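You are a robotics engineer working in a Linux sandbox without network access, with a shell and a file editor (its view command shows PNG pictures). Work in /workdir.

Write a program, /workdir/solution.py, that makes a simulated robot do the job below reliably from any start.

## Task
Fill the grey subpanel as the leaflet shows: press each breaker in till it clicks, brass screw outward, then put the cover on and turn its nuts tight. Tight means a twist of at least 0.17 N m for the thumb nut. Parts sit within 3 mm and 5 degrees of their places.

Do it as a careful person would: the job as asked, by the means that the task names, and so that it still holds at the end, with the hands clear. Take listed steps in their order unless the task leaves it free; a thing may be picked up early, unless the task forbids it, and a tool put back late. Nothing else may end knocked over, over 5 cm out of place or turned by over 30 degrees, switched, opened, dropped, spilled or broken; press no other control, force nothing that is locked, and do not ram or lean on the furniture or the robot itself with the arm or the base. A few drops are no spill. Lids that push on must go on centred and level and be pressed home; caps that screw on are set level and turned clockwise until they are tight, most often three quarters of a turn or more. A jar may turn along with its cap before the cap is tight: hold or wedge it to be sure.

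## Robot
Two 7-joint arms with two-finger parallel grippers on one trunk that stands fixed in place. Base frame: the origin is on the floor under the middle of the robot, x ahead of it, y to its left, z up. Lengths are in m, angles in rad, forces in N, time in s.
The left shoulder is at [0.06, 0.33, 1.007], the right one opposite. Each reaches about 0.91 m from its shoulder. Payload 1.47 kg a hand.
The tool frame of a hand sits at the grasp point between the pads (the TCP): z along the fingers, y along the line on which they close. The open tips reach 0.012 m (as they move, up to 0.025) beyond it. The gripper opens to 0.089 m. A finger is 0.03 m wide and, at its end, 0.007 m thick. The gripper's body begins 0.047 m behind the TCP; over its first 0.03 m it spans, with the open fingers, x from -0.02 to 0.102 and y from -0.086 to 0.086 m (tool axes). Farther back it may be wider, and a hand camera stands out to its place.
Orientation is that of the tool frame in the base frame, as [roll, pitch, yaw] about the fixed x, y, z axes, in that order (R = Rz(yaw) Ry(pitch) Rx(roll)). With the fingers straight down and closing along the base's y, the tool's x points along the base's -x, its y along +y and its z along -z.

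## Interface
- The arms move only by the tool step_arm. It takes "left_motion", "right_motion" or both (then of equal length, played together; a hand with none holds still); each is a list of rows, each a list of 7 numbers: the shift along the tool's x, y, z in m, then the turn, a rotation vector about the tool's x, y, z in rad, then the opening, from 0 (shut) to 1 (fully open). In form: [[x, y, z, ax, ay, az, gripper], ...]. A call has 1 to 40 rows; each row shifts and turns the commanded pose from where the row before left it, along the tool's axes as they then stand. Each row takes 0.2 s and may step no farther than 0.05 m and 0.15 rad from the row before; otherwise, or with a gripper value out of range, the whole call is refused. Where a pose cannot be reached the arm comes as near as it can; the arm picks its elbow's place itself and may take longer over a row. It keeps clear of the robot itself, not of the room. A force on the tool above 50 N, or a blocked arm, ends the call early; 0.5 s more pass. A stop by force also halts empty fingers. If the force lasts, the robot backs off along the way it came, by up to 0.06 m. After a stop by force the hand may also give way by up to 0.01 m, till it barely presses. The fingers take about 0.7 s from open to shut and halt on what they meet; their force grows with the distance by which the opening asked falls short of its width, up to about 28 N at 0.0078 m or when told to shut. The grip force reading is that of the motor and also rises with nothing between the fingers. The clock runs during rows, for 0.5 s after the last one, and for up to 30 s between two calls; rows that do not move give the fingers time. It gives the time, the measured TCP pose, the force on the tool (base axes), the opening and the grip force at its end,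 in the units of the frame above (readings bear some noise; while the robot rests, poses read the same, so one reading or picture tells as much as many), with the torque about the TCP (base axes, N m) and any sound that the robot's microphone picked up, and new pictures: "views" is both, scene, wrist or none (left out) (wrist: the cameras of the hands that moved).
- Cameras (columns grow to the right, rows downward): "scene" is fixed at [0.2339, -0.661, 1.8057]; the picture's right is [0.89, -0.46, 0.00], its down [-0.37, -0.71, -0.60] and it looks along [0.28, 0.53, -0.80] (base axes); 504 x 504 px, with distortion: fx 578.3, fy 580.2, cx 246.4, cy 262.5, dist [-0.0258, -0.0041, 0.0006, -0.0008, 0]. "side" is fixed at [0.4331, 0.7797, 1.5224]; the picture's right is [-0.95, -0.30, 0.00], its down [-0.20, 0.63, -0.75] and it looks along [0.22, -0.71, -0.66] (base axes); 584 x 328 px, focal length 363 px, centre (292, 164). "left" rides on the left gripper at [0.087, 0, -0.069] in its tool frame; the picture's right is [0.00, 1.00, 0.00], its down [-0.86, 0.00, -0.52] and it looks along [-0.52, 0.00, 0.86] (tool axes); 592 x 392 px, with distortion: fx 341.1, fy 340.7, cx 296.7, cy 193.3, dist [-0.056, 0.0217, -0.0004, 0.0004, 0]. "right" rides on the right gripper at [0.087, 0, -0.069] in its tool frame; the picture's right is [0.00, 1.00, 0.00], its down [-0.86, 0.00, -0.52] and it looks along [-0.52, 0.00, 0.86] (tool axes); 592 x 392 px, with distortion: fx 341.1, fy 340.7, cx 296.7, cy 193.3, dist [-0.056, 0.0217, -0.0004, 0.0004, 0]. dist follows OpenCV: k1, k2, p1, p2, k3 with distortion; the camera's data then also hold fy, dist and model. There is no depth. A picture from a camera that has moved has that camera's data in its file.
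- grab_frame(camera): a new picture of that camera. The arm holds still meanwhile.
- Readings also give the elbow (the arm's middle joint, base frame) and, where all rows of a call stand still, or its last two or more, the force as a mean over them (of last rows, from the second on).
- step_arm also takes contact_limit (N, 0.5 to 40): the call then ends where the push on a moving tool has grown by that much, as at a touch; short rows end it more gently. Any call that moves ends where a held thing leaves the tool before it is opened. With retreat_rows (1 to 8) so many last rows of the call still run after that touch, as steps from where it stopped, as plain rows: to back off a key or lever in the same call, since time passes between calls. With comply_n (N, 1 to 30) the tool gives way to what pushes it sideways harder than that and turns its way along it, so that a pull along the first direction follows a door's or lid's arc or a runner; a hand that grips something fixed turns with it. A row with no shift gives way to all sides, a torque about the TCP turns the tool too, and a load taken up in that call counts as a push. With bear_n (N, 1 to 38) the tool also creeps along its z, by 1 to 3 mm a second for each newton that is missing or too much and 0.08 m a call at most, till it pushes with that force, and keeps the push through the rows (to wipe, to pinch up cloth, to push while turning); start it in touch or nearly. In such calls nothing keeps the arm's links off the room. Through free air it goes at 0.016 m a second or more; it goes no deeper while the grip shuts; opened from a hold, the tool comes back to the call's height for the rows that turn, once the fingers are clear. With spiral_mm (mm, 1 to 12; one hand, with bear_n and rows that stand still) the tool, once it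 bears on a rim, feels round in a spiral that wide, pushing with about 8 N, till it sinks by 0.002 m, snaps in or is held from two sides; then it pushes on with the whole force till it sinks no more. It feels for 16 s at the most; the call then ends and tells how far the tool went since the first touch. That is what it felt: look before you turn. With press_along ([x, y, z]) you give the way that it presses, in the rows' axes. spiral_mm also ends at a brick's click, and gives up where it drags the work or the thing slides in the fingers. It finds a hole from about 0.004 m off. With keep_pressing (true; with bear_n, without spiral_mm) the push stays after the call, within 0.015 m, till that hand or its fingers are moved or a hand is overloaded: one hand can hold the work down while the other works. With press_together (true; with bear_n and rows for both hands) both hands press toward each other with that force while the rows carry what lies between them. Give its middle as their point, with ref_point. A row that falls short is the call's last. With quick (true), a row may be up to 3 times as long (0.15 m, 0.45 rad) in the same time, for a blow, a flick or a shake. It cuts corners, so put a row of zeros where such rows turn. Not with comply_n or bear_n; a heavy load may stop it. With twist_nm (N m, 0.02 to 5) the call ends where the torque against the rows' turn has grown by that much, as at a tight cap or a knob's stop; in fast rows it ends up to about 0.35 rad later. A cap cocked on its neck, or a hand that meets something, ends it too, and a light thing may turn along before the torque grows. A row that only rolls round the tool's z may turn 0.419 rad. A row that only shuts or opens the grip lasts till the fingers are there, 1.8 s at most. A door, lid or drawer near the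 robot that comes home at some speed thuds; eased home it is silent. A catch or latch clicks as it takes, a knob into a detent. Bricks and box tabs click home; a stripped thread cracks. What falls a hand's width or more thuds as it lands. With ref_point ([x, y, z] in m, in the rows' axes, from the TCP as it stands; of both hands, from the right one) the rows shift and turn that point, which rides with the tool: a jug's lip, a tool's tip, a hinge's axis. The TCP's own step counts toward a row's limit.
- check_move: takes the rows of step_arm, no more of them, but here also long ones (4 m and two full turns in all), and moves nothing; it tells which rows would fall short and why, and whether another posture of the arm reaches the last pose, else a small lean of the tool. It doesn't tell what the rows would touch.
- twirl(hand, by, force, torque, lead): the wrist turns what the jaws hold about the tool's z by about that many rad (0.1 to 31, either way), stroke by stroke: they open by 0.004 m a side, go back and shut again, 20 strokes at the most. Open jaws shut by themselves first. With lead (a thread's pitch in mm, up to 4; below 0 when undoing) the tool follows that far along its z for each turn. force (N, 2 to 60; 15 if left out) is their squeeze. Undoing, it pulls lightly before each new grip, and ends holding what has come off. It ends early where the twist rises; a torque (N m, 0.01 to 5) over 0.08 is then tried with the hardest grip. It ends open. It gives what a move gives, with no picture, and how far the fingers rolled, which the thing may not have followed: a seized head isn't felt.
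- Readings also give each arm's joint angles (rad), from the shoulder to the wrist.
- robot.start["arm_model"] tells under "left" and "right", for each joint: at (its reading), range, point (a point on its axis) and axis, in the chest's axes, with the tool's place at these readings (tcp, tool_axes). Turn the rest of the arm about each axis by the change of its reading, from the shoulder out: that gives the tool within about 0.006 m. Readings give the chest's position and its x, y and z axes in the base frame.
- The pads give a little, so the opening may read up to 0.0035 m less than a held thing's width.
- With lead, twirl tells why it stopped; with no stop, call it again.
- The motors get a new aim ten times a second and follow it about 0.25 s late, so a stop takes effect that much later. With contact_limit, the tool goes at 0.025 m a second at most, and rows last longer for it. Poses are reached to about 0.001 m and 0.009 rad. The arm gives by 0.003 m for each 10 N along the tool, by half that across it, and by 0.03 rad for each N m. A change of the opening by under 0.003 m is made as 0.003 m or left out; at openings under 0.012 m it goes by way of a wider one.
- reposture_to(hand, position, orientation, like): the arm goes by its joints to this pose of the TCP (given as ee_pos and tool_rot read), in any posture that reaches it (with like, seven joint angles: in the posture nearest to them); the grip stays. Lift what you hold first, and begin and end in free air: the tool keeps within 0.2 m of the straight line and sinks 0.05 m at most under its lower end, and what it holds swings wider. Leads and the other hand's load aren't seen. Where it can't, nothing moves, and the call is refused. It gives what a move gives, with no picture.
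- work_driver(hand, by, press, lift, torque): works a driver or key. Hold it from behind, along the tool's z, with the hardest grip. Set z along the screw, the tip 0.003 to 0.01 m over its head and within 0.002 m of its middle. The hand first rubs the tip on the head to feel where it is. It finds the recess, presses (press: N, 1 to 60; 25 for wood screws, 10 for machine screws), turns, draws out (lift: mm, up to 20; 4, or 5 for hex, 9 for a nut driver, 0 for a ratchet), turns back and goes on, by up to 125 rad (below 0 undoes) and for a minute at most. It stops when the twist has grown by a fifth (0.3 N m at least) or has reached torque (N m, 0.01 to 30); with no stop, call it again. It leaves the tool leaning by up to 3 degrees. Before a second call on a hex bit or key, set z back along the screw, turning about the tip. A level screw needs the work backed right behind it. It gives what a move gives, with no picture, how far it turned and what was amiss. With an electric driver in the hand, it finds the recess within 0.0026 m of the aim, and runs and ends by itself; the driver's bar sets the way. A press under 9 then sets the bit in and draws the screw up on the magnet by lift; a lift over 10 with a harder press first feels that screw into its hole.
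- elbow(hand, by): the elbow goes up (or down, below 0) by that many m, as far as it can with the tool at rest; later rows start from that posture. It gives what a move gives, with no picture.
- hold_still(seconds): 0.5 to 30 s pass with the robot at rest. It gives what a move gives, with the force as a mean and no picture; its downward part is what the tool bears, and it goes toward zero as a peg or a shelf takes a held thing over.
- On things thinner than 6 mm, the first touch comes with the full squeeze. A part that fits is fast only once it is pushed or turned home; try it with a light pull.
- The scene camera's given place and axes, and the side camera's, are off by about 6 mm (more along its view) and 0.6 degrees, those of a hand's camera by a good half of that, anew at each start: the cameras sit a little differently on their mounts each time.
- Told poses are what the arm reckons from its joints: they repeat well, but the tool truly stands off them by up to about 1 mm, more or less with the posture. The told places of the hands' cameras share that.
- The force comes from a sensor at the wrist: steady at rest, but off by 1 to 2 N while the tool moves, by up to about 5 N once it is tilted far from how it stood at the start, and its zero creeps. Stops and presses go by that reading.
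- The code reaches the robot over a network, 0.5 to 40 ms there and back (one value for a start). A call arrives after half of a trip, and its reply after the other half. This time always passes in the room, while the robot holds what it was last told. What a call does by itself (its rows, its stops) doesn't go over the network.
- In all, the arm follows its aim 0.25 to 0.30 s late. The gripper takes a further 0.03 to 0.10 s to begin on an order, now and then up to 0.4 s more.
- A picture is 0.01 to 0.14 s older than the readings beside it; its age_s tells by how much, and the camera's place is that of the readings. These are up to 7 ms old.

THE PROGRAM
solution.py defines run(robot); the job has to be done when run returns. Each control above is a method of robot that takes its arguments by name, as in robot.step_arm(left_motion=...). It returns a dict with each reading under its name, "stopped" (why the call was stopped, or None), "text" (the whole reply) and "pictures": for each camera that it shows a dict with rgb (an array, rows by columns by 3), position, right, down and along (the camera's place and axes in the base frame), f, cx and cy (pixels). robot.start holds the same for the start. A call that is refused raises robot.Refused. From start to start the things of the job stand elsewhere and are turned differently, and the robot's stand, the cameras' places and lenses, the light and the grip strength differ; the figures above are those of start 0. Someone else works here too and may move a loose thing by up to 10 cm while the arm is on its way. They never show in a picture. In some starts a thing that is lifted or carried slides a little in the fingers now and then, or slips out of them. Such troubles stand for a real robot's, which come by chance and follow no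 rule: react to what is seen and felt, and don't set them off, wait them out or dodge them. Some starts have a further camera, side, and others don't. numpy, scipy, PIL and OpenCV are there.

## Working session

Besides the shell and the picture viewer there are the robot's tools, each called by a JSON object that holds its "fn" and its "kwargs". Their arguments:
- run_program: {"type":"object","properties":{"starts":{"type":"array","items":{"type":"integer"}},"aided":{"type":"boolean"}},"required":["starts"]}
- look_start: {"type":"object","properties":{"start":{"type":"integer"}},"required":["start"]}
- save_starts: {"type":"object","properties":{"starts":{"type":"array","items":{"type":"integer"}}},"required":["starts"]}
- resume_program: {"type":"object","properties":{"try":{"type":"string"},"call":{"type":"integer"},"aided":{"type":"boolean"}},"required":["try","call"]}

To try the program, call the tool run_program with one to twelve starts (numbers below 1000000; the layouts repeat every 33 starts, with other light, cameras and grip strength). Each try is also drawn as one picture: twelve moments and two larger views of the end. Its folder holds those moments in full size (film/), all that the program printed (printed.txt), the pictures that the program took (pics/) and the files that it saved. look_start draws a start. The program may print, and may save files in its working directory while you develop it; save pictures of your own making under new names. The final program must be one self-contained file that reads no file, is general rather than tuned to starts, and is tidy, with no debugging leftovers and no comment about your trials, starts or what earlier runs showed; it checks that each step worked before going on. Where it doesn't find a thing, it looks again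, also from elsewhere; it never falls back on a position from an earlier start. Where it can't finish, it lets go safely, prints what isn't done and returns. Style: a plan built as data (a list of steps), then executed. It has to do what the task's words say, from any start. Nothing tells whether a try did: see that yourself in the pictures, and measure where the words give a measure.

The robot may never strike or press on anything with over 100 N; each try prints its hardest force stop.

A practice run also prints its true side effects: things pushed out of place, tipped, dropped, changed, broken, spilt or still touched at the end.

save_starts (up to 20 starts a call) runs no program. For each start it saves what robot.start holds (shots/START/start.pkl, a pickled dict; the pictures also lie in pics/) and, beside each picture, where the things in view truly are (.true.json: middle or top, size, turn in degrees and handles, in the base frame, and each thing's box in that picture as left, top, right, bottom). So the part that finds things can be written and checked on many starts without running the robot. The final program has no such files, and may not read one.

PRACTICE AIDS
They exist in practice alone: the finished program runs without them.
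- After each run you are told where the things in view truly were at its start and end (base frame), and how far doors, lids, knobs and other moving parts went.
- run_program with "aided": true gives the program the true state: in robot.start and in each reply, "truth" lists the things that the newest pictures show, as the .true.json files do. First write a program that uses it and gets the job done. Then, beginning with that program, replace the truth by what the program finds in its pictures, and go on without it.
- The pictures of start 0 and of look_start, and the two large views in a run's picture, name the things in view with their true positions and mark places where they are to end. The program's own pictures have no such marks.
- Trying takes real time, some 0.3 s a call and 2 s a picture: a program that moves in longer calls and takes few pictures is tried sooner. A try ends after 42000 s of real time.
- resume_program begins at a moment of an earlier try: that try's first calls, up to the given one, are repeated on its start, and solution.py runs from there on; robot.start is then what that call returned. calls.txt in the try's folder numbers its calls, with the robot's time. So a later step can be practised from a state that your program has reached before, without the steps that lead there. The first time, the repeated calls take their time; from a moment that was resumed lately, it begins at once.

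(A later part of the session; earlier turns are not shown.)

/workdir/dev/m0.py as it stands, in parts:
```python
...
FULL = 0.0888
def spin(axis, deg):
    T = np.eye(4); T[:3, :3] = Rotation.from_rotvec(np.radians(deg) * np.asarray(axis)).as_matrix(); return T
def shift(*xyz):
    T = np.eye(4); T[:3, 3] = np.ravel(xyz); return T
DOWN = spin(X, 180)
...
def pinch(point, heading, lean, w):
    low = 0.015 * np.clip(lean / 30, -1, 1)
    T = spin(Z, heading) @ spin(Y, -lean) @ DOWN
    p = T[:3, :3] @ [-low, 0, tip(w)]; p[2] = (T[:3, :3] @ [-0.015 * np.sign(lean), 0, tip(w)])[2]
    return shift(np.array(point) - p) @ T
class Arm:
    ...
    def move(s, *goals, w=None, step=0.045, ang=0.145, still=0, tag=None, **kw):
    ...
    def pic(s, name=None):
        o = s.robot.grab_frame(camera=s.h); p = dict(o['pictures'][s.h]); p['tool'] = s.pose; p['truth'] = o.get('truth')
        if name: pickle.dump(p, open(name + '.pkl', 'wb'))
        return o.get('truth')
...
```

View /workdir/tmp/b.png

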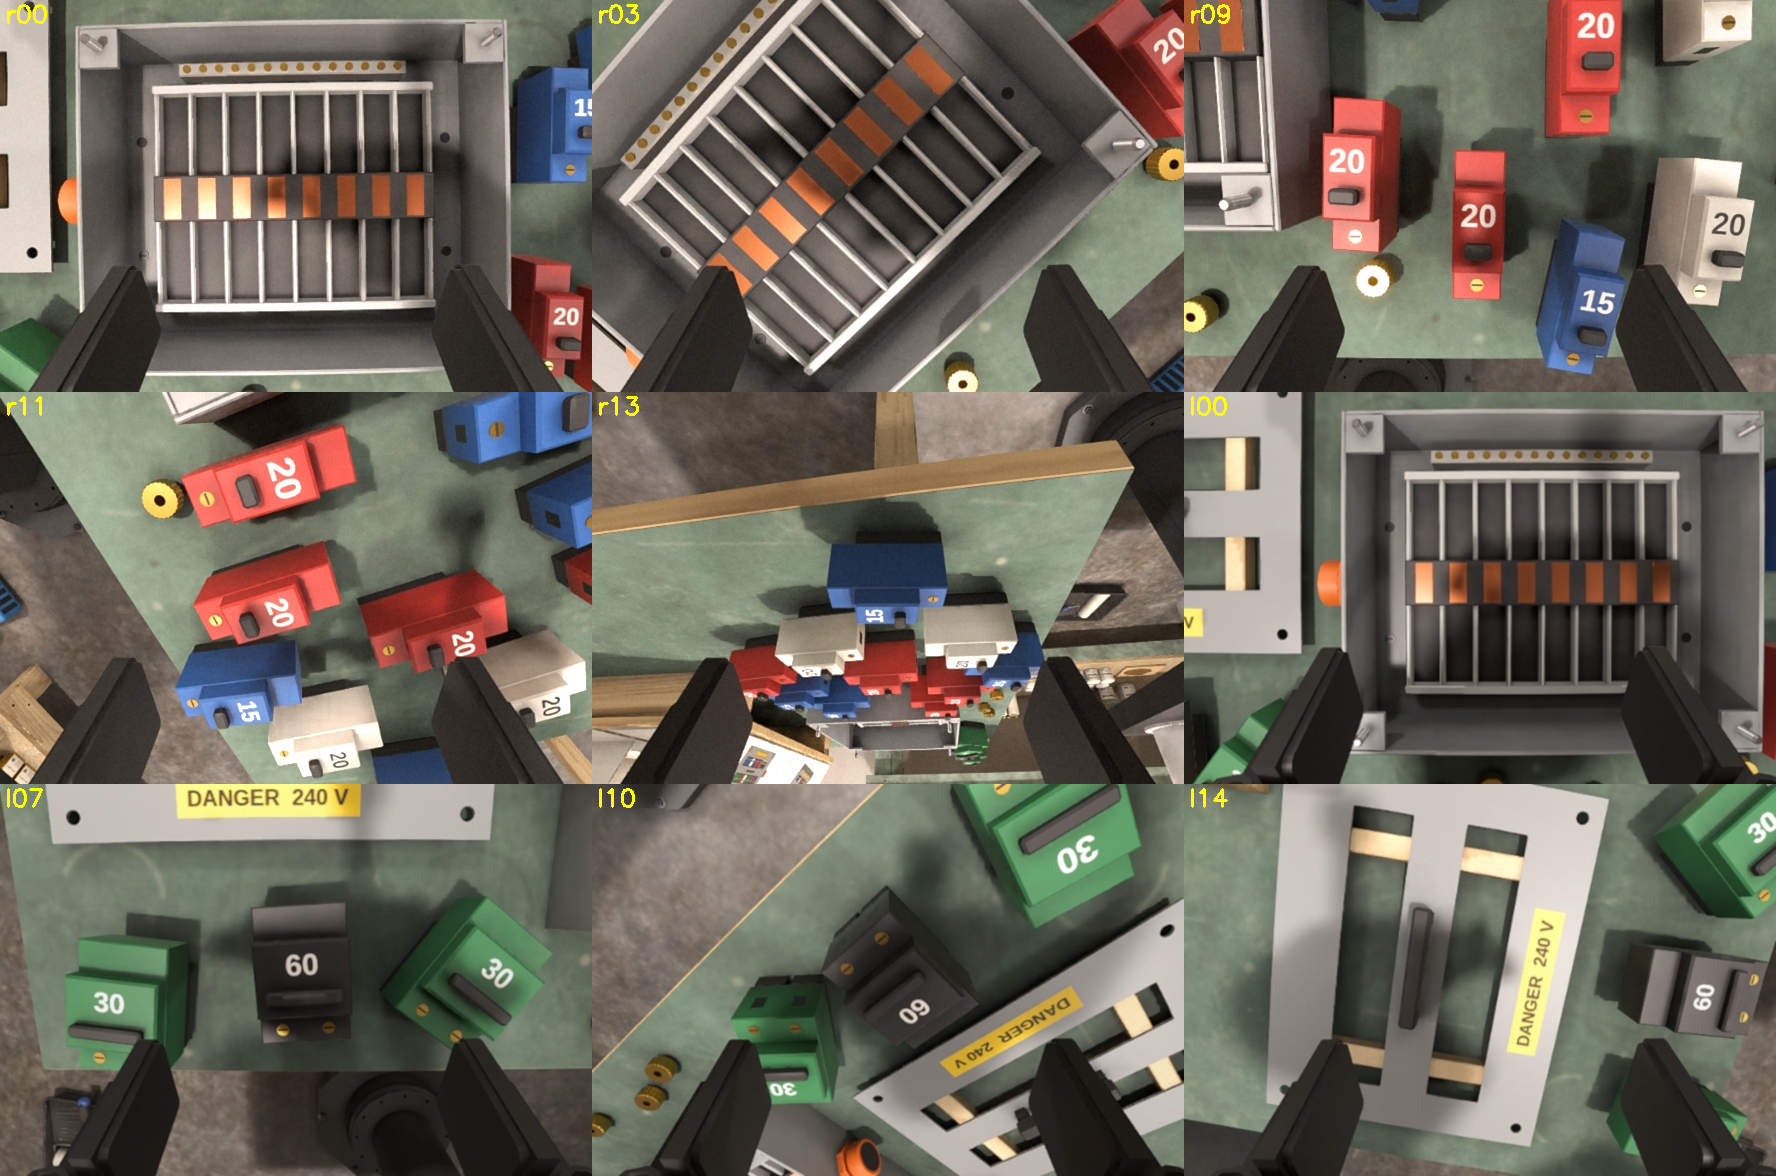

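View /workdir/tmp/a.png

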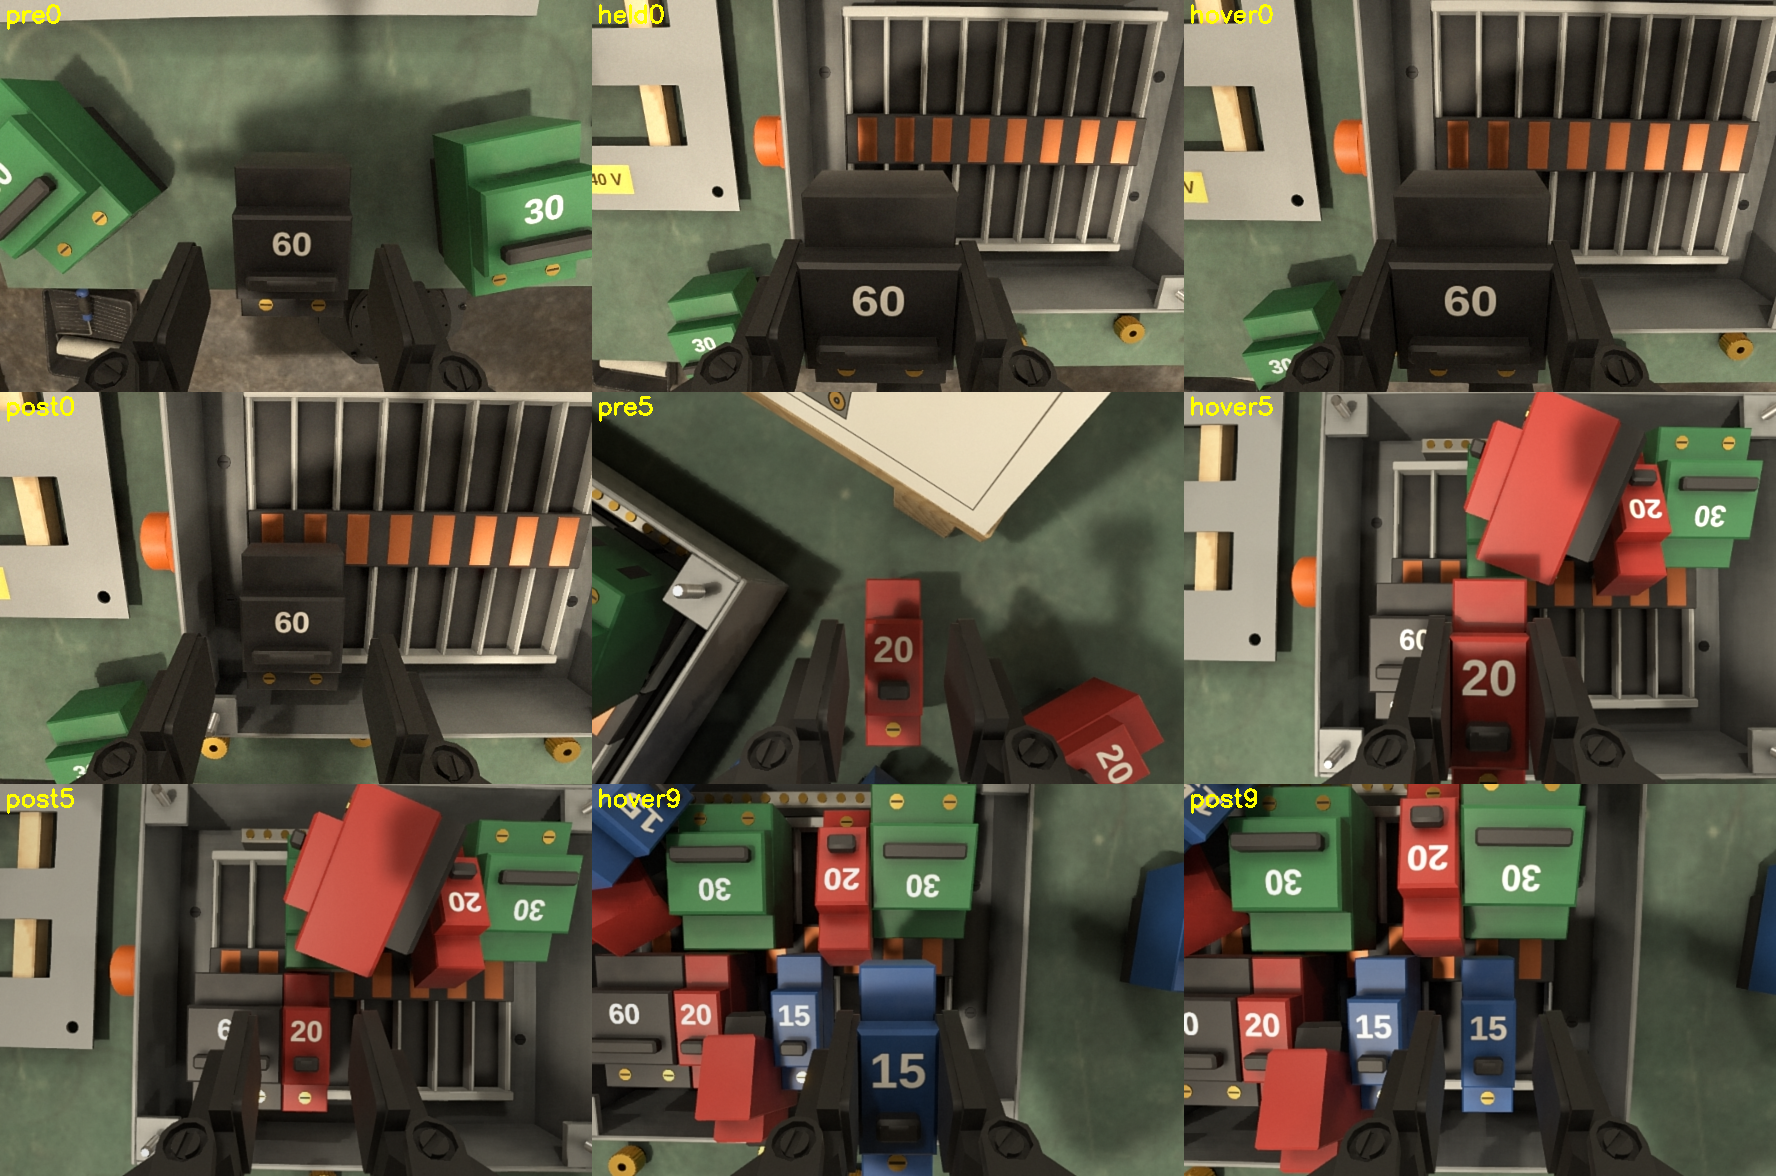

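```bash
cd /workdir; grep -v "push \|   q " runs/017_start107/log.txt | cut -c1-200 | head -90
```

```text
JOB 0 left main breaker [0.556, 0.285, 0.776] -91.0 -1 1.5 15
grip 12.6 [0.557  0.2853 0.8058] F [-0.3 -0.3  0.1] M [0.07, 0.0, 0.0] w 0.0499 28.0 q4 2.368  
carried 17.4 [0.6775 0.0566 0.9075] F [-0.2 -0.1 -2.1] M [0.02, -0.01, -0.01] w 0.0499 27.5 q4 1.482  
   in hand [ 0.5  0.7 -0.2] -90.0 0
STOP 25.4 [0.6784 0.0572 0.8269] F [-1.1  0.2 -1.5] M [0.08, 0.11, -0.01] w 0.0499 27.5 q4 1.546 stopped in row 6 (left hand): the force on the tool changed by as much 
   DROP off -2.2 actual [-2.   1.   9.8] truth [-1.5  1.  10.2] 0 -> [-0.5  0.   0.2] 0 None
STOP 30.1 [0.6765 0.0551 0.8495] F [ 0.4 -0.3  0.5] M [0.04, 0.02, 0.0] w 0.0 22.3 q4 1.536 stopped in row 4 (left hand): the force on the tool changed by as much 
   PUSHED 3 snap [-9.1  4.5 24.1]
   clear 34.3 [0.6768 0.0566 0.9035] F [-0.2 -0.3  0. ] M [0.04, 0.0, 0.0] w 0.0 22.6 q4 1.482  
JOB 1 left double breaker [0.571, 0.18, 0.776] -79.0 1 3.5 25
grip 47.1 [0.5754 0.181  0.8074] F [-0.3  0.   0.4] M [0.0, -0.15, 0.03] w 0.0499 27.9 q4 1.433  
carried 55.4 [0.7514 0.0057 0.9091] F [-0.1 -0.1 -2.5] M [0.03, -0.01, 0.0] w 0.0499 27.5 q4 1.115  
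   in hand [ 1.2  0.3 -0.2] 90.0 0
STOP 65.0 [0.7504 0.0043 0.8275] F [-0.1 -0.3 -2.1] M [0.05, 0.03, 0.01] w 0.0499 27.6 q4 1.169 stopped in row 6 (left hand): the force on the tool changed by as much 
   DROP off 0.8 actual [ 0.5 -0.4  8.8] truth [ 1.9 -0.2  9.2] 0 -> [-0.1 -0.2  0.2] 0 None
STOP 70.1 [0.7493 0.0048 0.8441] F [-0.5 -0.2  0.7] M [0.02, 0.05, 0.0] w 0.0 21.5 q4 1.192 stopped in row 6 (left hand): the force on the tool changed by as much 
   PUSHED 6 snap [-4.5  2.6 30.6]
   clear 77.6 [0.7482 0.0045 0.9051] F [-0.1 -0.5  0.1] M [0.07, 0.03, 0.02] w 0.0 21.7 q4 1.136  
JOB 2 left double breaker [0.587, 0.401, 0.776] -52.0 1 7.5 35
grip 91.5 [0.5922 0.4047 0.8072] F [-0.2 -0.1  0.9] M [0.04, -0.07, 0.0] w 0.0506 27.8 q4 1.185  
carried 99.5 [ 0.7459 -0.0973  0.9089] F [-0.1 -0.2 -2.1] M [0.04, 0.05, 0.0] w 0.0506 27.8 q4 0.902  
   in hand [ 0.5  0.5 -0.2] 90.0 0
STOP 106.9 [ 0.7503 -0.0962  0.829 ] F [-0.2 -0.2 -0.9] M [0.07, 0.02, 0.02] w 0.0506 27.9 q4 0.922 stopped in row 6 (left hand): the force on the tool changed by as much 
   DROP off 2.2 actual [ 2.6 -0.5 10.5] truth [ 2.9  0.4 10.2] 0 -> [-0.1  0.4  4.2] 11 None
   NOTSEATED {'name': 'double breaker', 'centre': [0.754, -0.096, 0.791], 'size': [0.05, 0.076, 0.071], 'yaw': 90.0, 'tilt': 11, 'foot_top_z': [0.748, 0.833]}
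JOB 3 right red breaker [0.623, -0.197, 0.775] -73.0 1 2 30
grip 127.0 [ 0.6286 -0.195   0.8101] F [-1.1 -0.6  3.5] M [0.02, 0.12, 0.01] w 0.025 27.8 q4 0.651  
STOP 135.1 [0.7387 0.0258 0.8636] F [ 0.5  0.2 -0.2] M [-0.01, 0.03, -0.03] w 0.0 22.5 q4 1.126 stopped in row 26 (right hand): the held thing left the tool; the comm 
   in hand [  6.3 -86.5 -34.8] 90.0 17
LOST
JOB 4 right red breaker [0.637, -0.254, 0.775] -93.0 1 6 20
grip 149.0 [ 0.6413 -0.2532  0.8084] F [ 0.2  0.1 -0.4] M [0.02, 0.09, 0.0] w 0.025 27.6 q4 1.147  
carried 157.4 [ 0.7491 -0.0586  0.9111] F [ 0.1  0.4 -1.2] M [-0.04, 0.0, -0.04] w 0.025 27.7 q4 1.164  
   in hand [-0.4 -0.6  0.8] 90.0 1
STOP 161.5 [ 0.7494 -0.0593  0.8952] F [-0.3  0.7  0.7] M [0.05, -0.02, -0.02] w 0.025 28.1 q4 1.18 stopped in row 2 (right hand): the force on the tool changed by as muc 
   DROP off 0.0 actual [-0.5  0.1 75.5] truth [-5.1  0.3  7.2] 17 -> [-5.1  0.3  7.2] 17 None
   NOTSEATED {'name': 'red breaker', 'centre': [0.749, -0.058, 0.794], 'size': [0.025, 0.076, 0.071], 'yaw': 90.0, 'tilt': 17, 'foot_top_z': [0.749, 0.839]}
JOB 5 right red breaker [0.828, -0.227, 0.775] -57.0 -1 3 33
grip 174.1 [ 0.8271 -0.2269  0.8084] F [-0.1  0.   0.1] M [0.03, -0.04, -0.01] w 0.025 28.1 q4 1.25  
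carried 178.6 [0.6743 0.017  0.9113] F [-0.1  0.4 -1.7] M [-0.03, -0.04, -0.02] w 0.025 28.4 q4 1.597  
   in hand [-1.   1.8  0.6] -90.0 1
STOP 187.6 [0.6741 0.0184 0.8435] F [ 0.8 -0.6  0. ] M [-0.06, 0.04, -0.08] w 0.025 27.3 q4 1.62 stopped in row 3 (right hand): the force on the tool changed by as muc 
   DROP off 1.5 actual [ 0.5 -0.1 23.8] truth [ 1.5  1.1 24.2] 1 -> [-0.5  0.1  0.2] 0 None
STOP 192.4 [0.6747 0.0183 0.8441] F [0.4 0.1 0.3] M [-0.03, 0.0, -0.03] w 0.0 21.3 q4 1.618 stopped in row 6 (right hand): the force on the tool changed by as muc 
   PUSHED 4 snap [ 2.8 -0.7 23. ]
   clear 197.5 [0.6742 0.0176 0.9043] F [ 0.6  0.5 -0.1] M [-0.05, 0.04, -0.05] w 0.0 21.7 q4 1.6  
JOB 6 right red breaker [0.837, -0.324, 0.775] -119.0 -1 4 33
grip 207.9 [ 0.8354 -0.3233  0.8083] F [ 0.7  0.4 -0.2] M [-0.02, 0.04, -0.07] w 0.025 27.8 q4 1.204  
carried 213.1 [ 0.6759 -0.0063  0.9108] F [ 0.5  0.3 -1.4] M [-0.02, 0.03, -0.04] w 0.025 28.3 q4 1.658  
   in hand [-0.6  0.2  0. ] -90.0 0
STOP 218.5 [ 0.6725 -0.0068  0.8805] F [-2.   0.4  0.1] M [-0.03, 0.05, -0.06] w 0.025 28.1 q4 1.684 stopped in row 3 (right hand): the force on the tool changed by as muc 
   DROP off 0.0 actual [ 1.5  0.8 60.9] truth [ 0.5 25.5 -0.8] 0 -> [ 0.5 25.5 -0.8] 0 None
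STOP 222.8 [ 0.6774 -0.0076  0.8633] F [1.1 1.  1.3] M [-0.02, 0.0, -0.04] w 0.0 21.8 q4 1.684 stopped in row 3 (right hand): the force on the tool changed by as muc 
STOP 230.2 [ 0.6924 -0.0074  0.8541] F [0.6 0.3 1.1] M [0.0, 0.07, -0.03] w 0.0 21.7 q4 1.655 stopped in row 1 (right hand): the arm was blocked; the commanded pose 
   PUSHED 8 None [-0.3  1.3 -6.7]
   clear 231.5 [ 0.6749 -0.0072  0.9044] F [0.4 0.1 0. ] M [-0.01, 0.03, -0.03] w 0.0 21.1 q4 1.672  
JOB 7 right blue breaker [0.586, -0.312, 0.775] -96.0 1 1 33
grip 244.2 [ 0.5928 -0.3134  0.8088] F [ 0.1 -0.2 -0.2] M [0.04, 0.04, -0.01] w 0.025 27.7 q4 1.127  
carried 253.0 [0.7463 0.0685 0.9115] F [ 0.3  0.1 -1.4] M [0.01, -0.01, -0.03] w 0.025 27.5 q4 1.012  
   in hand [ 0.9  0.9 -0.2] 91.0 1
STOP 259.1 [0.7473 0.0698 0.8864] F [ 1.1  0.  -0.8] M [-0.04, -0.09, -0.01] w 0.025 27.7 q4 1.028 stopped in row 3 (right hand): the force on the tool changed by as muc 
   DROP off -0.8 actual [ 0.7  0.8 66.4] truth [ 0.9  1.3 66.2] 1 -> [ 29.9 -16.7  27.2] 62 None
   NOTSEATED {'name': 'blue breaker', 'centre': [0.784, 0.052, 0.814], 'size': [0.025, 0.076, 0.071], 'yaw': 33.0, 'tilt': 62, 'foot_top_z': [0.769, 0.859]}
JOB 8 right blue breaker [0.647, -0.464, 0.775] -83.0 -1 5 25
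grip 273.9 [ 0.6475 -0.4646  0.8093] F [-0.2  0.1  0. ] M [-0.01, -0.05, -0.02] w 0.025 27.9 q4 2.07  
carried 278.9 [ 0.6774 -0.0318  0.9093] F [ 0.1  0.2 -1.6] M [-0.03, -0.05, -0.04] w 0.025 28.4 q4 1.611  
   in hand [-0.8  0.1  0.5] -90.0 0
STOP 286.2 [ 0.6758 -0.0331  0.8605] F [ 0.9  0.2 -0.3] M [0.0, -0.05, -0.03] w 0.025 28.0 q4 1.669 stopped in row 5 (right hand): the force on the tool changed by as muc 
   DROP off 1.5 actual [-0.2  0.8 39.9] truth [ 0.5  0.9 40.2] 0 -> [0.5 0.9 0.2] 1 None
STOP 291.2 [ 0.6752 -0.033   0.8441] F [0.6 0.1 0.4] M [0.0, -0.01, -0.03] w 0.0 21.5 q4 1.656 stopped in row 6 (right hand): the force on the tool changed by as muc 
   PUSHED 3 snap [ 5.7  1.1 17.3]
   clear 295.5 [ 0.6758 -0.0326  0.9042] F [ 0.4  0.  -0.8] M [0.0, -0.01, -0.02] w 0.0 21.4 q4 1.623  
JOB 9 right blue breaker [0.718, -0.198, 0.775] -102.0 -1 7 25
grip 301.1 [ 0.7184 -0.1981  0.8086] F [ 0.  -0.1 -0.5] M [0.0, 0.01, -0.01] w 0.025 27.9 q4 1.742  
carried 305.4 [ 0.6774 -0.0843  0.9096] F [ 0.   0.3 -1.6] M [-0.04, -0.04, -0.04] w 0.025 28.4 q4 1.733  
   in hand [ 0.   0.4 -0.5] -90.0 0
STOP 315.9 [ 0.6759 -0.0837  0.8199] F [ 0.3  0.5 -0.5] M [-0.02, -0.05, -0.04] w 0.025 27.9 q4 1.789 stopped in row 7 (right hand): the force on the tool changed by as muc 
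   DROP off 0.0 actual [-0.3  0.  -0. ] truth [-0.5  0.7  0.2] 0 -> [-0.5 -0.3  0.2] 0 None
STOP 320.5 [ 0.677  -0.0844  0.844 ] F [0.3 0.4 0.2] M [-0.06, -0.03, -0.04] w 0.0 22.2 q4 1.777 stopped in row 6 (right hand): the force on the tool changed by as muc 
   PUSHED 3 snap [-7.8 -3.8 23.1]
   clear 324.8 [ 0.6761 -0.084   0.9046] F [ 0.   0.4 -0.3] M [-0.05, -0.03, -0.04] w 0.0 21.6 q4 1.747  
JOB 10 right blue breaker [0.73, -0.263, 0.775] -95.0 -1 8 25
grip 331.4 [ 0.7309 -0.2628  0.8086] F [ 0.6 -0.1 -0.5] M [-0.02, 0.0, -0.03] w 0.025 28.3 q4 1.768  
carried 336.0 [ 0.6769 -0.1102  0.9105] F [ 0.3  0.1 -1.5] M [-0.01, -0.01, -0.02] w 0.025 28.0 q4 1.794  
   in hand [-0.1  0.5 -0.4] -90.0 1
STOP 343.3 [ 0.6766 -0.1087  0.8433] F [ 2.2 -1.2 -1.4] M [-0.12, -0.02, 0.0] w 0.025 27.5 q4 1.833 stopped in row 3 (right hand): the force on the tool changed by as muc 
   DROP off 0.0 actual [-0.3  0.2 23.4] truth [-0.5  1.1 23.2] 1 -> [0.5 0.1 0.2] 0 None
STOP 348.0 [ 0.6766 -0.1081  0.8439] F [0.3 0.5 0.3] M [-0.06, -0.04, -0.04] w 0.0 22.4 q4 1.827 stopped in row 6 (right hand): the force on the tool changed by as muc 
   PUSHED 2 snap [-2.3 -2.3 16.2]
   clear 351.4 [ 0.6752 -0.1095  0.9045] F [ 0.6  0.4 -0.6] M [-0.07, 0.03, -0.05] w 0.0 21.3 q4 1.801  
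```

```bash
cd /workdir; grep -h "DROP" runs/017_start10[5-8]/log.txt | cut -c1-160; grep -h -B3 "LOST" runs/015*/log.txt runs/016*/log.txt runs/017*/log.txt | cut -c1-190 | head -70
```

```text
   DROP off -1.5 actual [-2.  -1.1 11.4] truth [-2.5  0.  11.2] 0 -> [3.5 0.  6.2] 13 None
   DROP off 0.8 actual [ 0.7 -0.1  8.7] truth [1.9 0.8 9.2] 0 -> [-0.1 -0.2  0.2] 0 None
   DROP off 2.2 actual [ 2.8 -0.1 10.5] truth [ 3.9  0.4 10.2] 0 -> [-1.1  0.4  3.2] 11 None
   DROP off 2.2 actual [ 2.7  1.2 22.6] truth [ 3.9  1.7 22.2] 1 -> [-0.1 -0.3  4.2] 11 None
   DROP off 0.8 actual [-0.1  0.4 25.9] truth [ 0.9  1.3 26.2] 0 -> [0.9 0.3 0.2] 2 None
   DROP off -2.2 actual [-2.8  0.1 31.9] truth [-2.5  1.1 32.2] 0 -> [-0.5  0.1  0.2] 1 None
   DROP off 0.8 actual [-0.1 -0.3 22.6] truth [-0.5  0.5 22.2] 0 -> [-0.5 -0.5  0.2] 0 None
   DROP off 0.0 actual [ 1.   0.8 27. ] truth [ 1.9  0.3 27.2] 1 -> [ 0.9 -0.7  0.2] 0 None
   DROP off 0.0 actual [-1.1 -0.4 23. ] truth [-0.5  0.9 23.2] 0 -> [-0.5 -0.1  0.2] 0 None
   DROP off -0.8 actual [-2.2 -0.3 34.6] truth [-1.5 -0.3 34.2] 0 -> [ 4.5 -0.3 12.2] 32 None
   DROP off -1.5 actual [-2.7 -0.3 34.9] truth [ 5.5 25.1 12.2] 33 -> [ 5.5  0.1 12.2] 32 None
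   DROP off -1.5 actual [-1.5 -0.  22. ] truth [-0.1  0.9 22.2] 1 -> [ 0.9 -0.1  0.2] 0 None
   DROP off 0.8 actual [-1.   0.1 34.6] truth [-0.5  0.3 35.2] 0 -> [-0.5  0.3  0.2] 0 None
   DROP off 0.0 actual [ 0.4 -0.1 -0.1] truth [-0.5  0.   0.2] 0 -> [-0.5  0.   0.2] 0 None
   DROP off 2.2 actual [ 3.5 -0.2 10.3] truth [ 3.9 -0.2 10.2] 1 -> [-1.1 -0.2  3.2] 11 None
   DROP off 0.0 actual [0.5 0.7 6.2] truth [0.9 0.4 6.2] 0 -> [0.9 0.4 0.2] 0 None
   DROP off -2.2 actual [-1.9  0.1 27.2] truth [-2.1  0.7 27.2] 0 -> [ 4.9 -0.3  6.2] 13 None
   DROP off -1.5 actual [-1.2  0.7 23.3] truth [-2.1  1.3 23.2] 0 -> [ 0.9 -0.7  0.2] 0 None
   DROP off -2.2 actual [-3.8  0.7 34.5] truth [-3.5  1.1 34.2] 1 -> [ 2.5  0.1 12.2] 33 None
   DROP off 1.5 actual [ 1.6 -0.3 43.4] truth [ 2.5 25.5 12.2] 33 -> [ 0.5 -6.5  1.2] 13 None
   DROP off 0.0 actual [ 1.1  2.  31.2] truth [ 0.9  3.3 31.2] 0 -> [-0.1  0.3  0.2] 0 None
   DROP off -1.5 actual [-1.8  0.1 24.1] truth [-1.5 -0.1 24.2] 0 -> [-0.5 -0.1  0.2] 0 None
   DROP off 2.2 actual [ 2.7  0.3 10.3] truth [ 3.5  0.7 10.2] 1 -> [ 0.5 -0.3  4.2] 11 None
   DROP off -1.5 actual [-1.  -0.2 29.7] truth [-0.5 26.1  4.2] 11 -> [1.5 0.1 4.2] 11 None
   DROP off -2.2 actual [-2.5 -0.1 26.2] truth [-2.1 -0.1 26.2] 1 -> [ 0.9 -0.1  0.2] 0 None
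   DROP off -2.2 actual [-2.4 -0.2 29.2] truth [-2.5  0.3 29.2] 0 -> [3.5 0.3 4.2] 12 None
   DROP off -2.2 actual [-2.   1.   9.8] truth [-1.5  1.  10.2] 0 -> [-0.5  0.   0.2] 0 None
   DROP off 0.8 actual [ 0.5 -0.4  8.8] truth [ 1.9 -0.2  9.2] 0 -> [-0.1 -0.2  0.2] 0 None
   DROP off 2.2 actual [ 2.6 -0.5 10.5] truth [ 2.9  0.4 10.2] 0 -> [-0.1  0.4  4.2] 11 None
   DROP off 0.0 actual [-0.5  0.1 75.5] truth [-5.1  0.3  7.2] 17 -> [-5.1  0.3  7.2] 17 None
   DROP off 1.5 actual [ 0.5 -0.1 23.8] truth [ 1.5  1.1 24.2] 1 -> [-0.5  0.1  0.2] 0 None
   DROP off 0.0 actual [ 1.5  0.8 60.9] truth [ 0.5 25.5 -0.8] 0 -> [ 0.5 25.5 -0.8] 0 None
   DROP off -0.8 actual [ 0.7  0.8 66.4] truth [ 0.9  1.3 66.2] 1 -> [ 29.9 -16.7  27.2] 62 None
   DROP off 1.5 actual [-0.2  0.8 39.9] truth [ 0.5  0.9 40.2] 0 -> [0.5 0.9 0.2] 1 None
   DROP off 0.0 actual [-0.3  0.  -0. ] truth [-0.5  0.7  0.2] 0 -> [-0.5 -0.3  0.2] 0 None
   DROP off 0.0 actual [-0.3  0.2 23.4] truth [-0.5  1.1 23.2] 1 -> [0.5 0.1 0.2] 0 None
   DROP off -0.8 actual [-1.1  0.1 24.2] truth [-1.5  0.3 24.2] 1 -> [0.5 0.3 0.2] 0 None
   DROP off -2.2 actual [-2.4  0.9 11.5] truth [-2.5  0.  11.2] 0 -> [-0.5  0.   0.2] 0 None
   DROP off 1.5 actual [1.  0.3 0.4] truth [ 0.9 -0.2  0.2] 0 -> [ 0.9 -0.2  0.2] 0 None
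   DROP off 2.2 actual [ 2.4 -0.3 10.4] truth [ 1.9  0.4 10.2] 0 -> [-0.1 -0.6  0.2] 0 None
   DROP off 0.8 actual [ 1.8  1.7 24.3] truth [ 1.9 -0.3 23.2] 0 -> [-0.1 -0.3  4.2] 11 None
   DROP off -1.5 actual [-1.5 -0.1 23.5] truth [-1.1 -0.7 23.2] 0 -> [0.9 0.3 0.2] 0 None
   DROP off -2.2 actual [-1.7  0.7 24.7] truth [-1.5  0.1 25.2] 1 -> [2.5 0.1 4.2] 11 None
   DROP off -2.2 actual [-1.7 -0.1 28.5] truth [ 2.5 25.5  4.2] 11 -> [0.5 0.5 0.2] 1 None
   DROP off -0.8 actual [-0.9  1.1 29.3] truth [-1.1 -0.7 28.2] 0 -> [-0.1  0.3  0.2] 0 None
   DROP off 2.2 actual [ 3.1 -0.5 25.3] truth [ 3.5 -1.1 25.2] 0 -> [-1.5 -0.1  4.2] 11 None
   DROP off -1.5 actual [-0.7  0.6 -0.1] truth [-0.5 -0.3  0.2] 0 -> [-0.5 -0.3  0.2] 0 None
   DROP off 1.5 actual [ 1.3  0.8 24.9] truth [ 0.5 25.1 -0.8] 0 -> [1.5 0.1 4.2] 11 None
   DROP off -2.2 actual [-1.1  0.5 34.4] truth [-1.1 -0.1 34.2] 0 -> [ 2.9 -0.1  6.2] 14 None
   DROP off -2.2 actual [-2.7  0.7 30. ] truth [-2.5 -0.7 30.2] 0 -> [0.5 0.3 0.2] 0 None
   l1 True 157.4 [ 0.8 -0.1 -0.1] -93.0 0 0.0248 28.0 [ 0.2  0.  -1.4] 
STOP 158.6 [ 0.566  -0.3047  0.8412] F [0.1 0.3 0. ] M [-0.05, 0.02, -0.01] w 0.0 22.2 q4 2.244 stopped in row 1 (right hand): the held thing left the tool; the comma 
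   l2 True 158.6 [ -3.5  18.1 -41.8] -103.0 0 0.0 22.2 [0.1 0.3 0. ] SLID
LOST {'name': 'blue breaker', 'centre': [0.565, -0.286, 0.776], 'size': [0.025, 0.076, 0.071], 'yaw': -103.0, 'tilt': 0, 'foot_top_z': [0.74, 0.811]}
--
   l1 True 213.5 [-0.2  0.5  0.1] -90.0 0 0.0249 27.6 [ 0.9  0.1 -1. ] 
STOP 214.8 [ 0.5921 -0.2536  0.8415] F [0.9 0.4 0.1] M [-0.05, 0.16, -0.01] w 0.0 21.8 q4 2.107 stopped in row 1 (right hand): the held thing left the tool; the comma 
   l2 True 214.8 [  1.7   7.9 -41.2] -127.0 0 0.0 21.8 [0.9 0.4 0.1] SLID
LOST {'name': 'red breaker', 'centre': [0.597, -0.246, 0.776], 'size': [0.025, 0.076, 0.071], 'yaw': -127.0, 'tilt': 0, 'foot_top_z': [0.74, 0.811]}
--
grip 127.0 [ 0.6286 -0.195   0.8101] F [-1.1 -0.6  3.5] M [0.02, 0.12, 0.01] w 0.025 27.8 q4 0.651  
STOP 135.1 [0.7387 0.0258 0.8636] F [ 0.5  0.2 -0.2] M [-0.01, 0.03, -0.03] w 0.0 22.5 q4 1.126 stopped in row 26 (right hand): the held thing left the tool; the comm 
   in hand [  6.3 -86.5 -34.8] 90.0 17
LOSTgrep: runs/015*/log.txt: No such file or directory
```

```bash
cd /workdir; cat > dev/e13.py <<'EOF'
def eye(target, heading, lean, dist):
    T = spin(Z, heading) @ spin(Y, -lean) @ DOWN
    return shift(np.array(target) - T[:3, :3] @ (np.array([0.087, 0, -0.069]) + dist * np.array([-0.516, 0, 0.857]))) @ T
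def run(robot):
    import sys; sys.stdout=open('log.txt','w',buffering=1)
    A={h:Arm(robot,h) for h in('left','right')}
    pickle.dump(robot.start,open('start.pkl','wb'))
    for h,s in (('left',1),('right',-1)):
        a=A[h]; k=0
        for tgt,hd,lean,d in [((0.62,0.33*s),0,31,0.36),((0.76,0.33*s),0,31,0.36),((0.70,0.15*s),0,31,0.36),((0.62,0.08*s),-20*s,31,0.33),
                ((0.715,-0.02),-60*s,31,0.29),((0.715,-0.02),-100*s,20,0.29),((0.715,-0.02),-30*s,52,0.29),((0.715,-0.02),20*s,31,0.27),((0.69,0.0),-30*s,12,0.25)]:
            a.move(eye((*tgt,0.74),hd,lean,d),w=FULL,still=1,tag='v%d'%k); print('   ',a.q,np.abs(a.pose-a.aim).max().round(4)); a.pic('%s%d'%(h[0],k)); k+=1
        a.move(pinch((0.45,0.42*s,1.0),0,0,0.04))
    sys.stdout=sys.__stdout__
EOF
cat dev/m0.py dev/e13.py > solution.py
```

```text
(no output)
```

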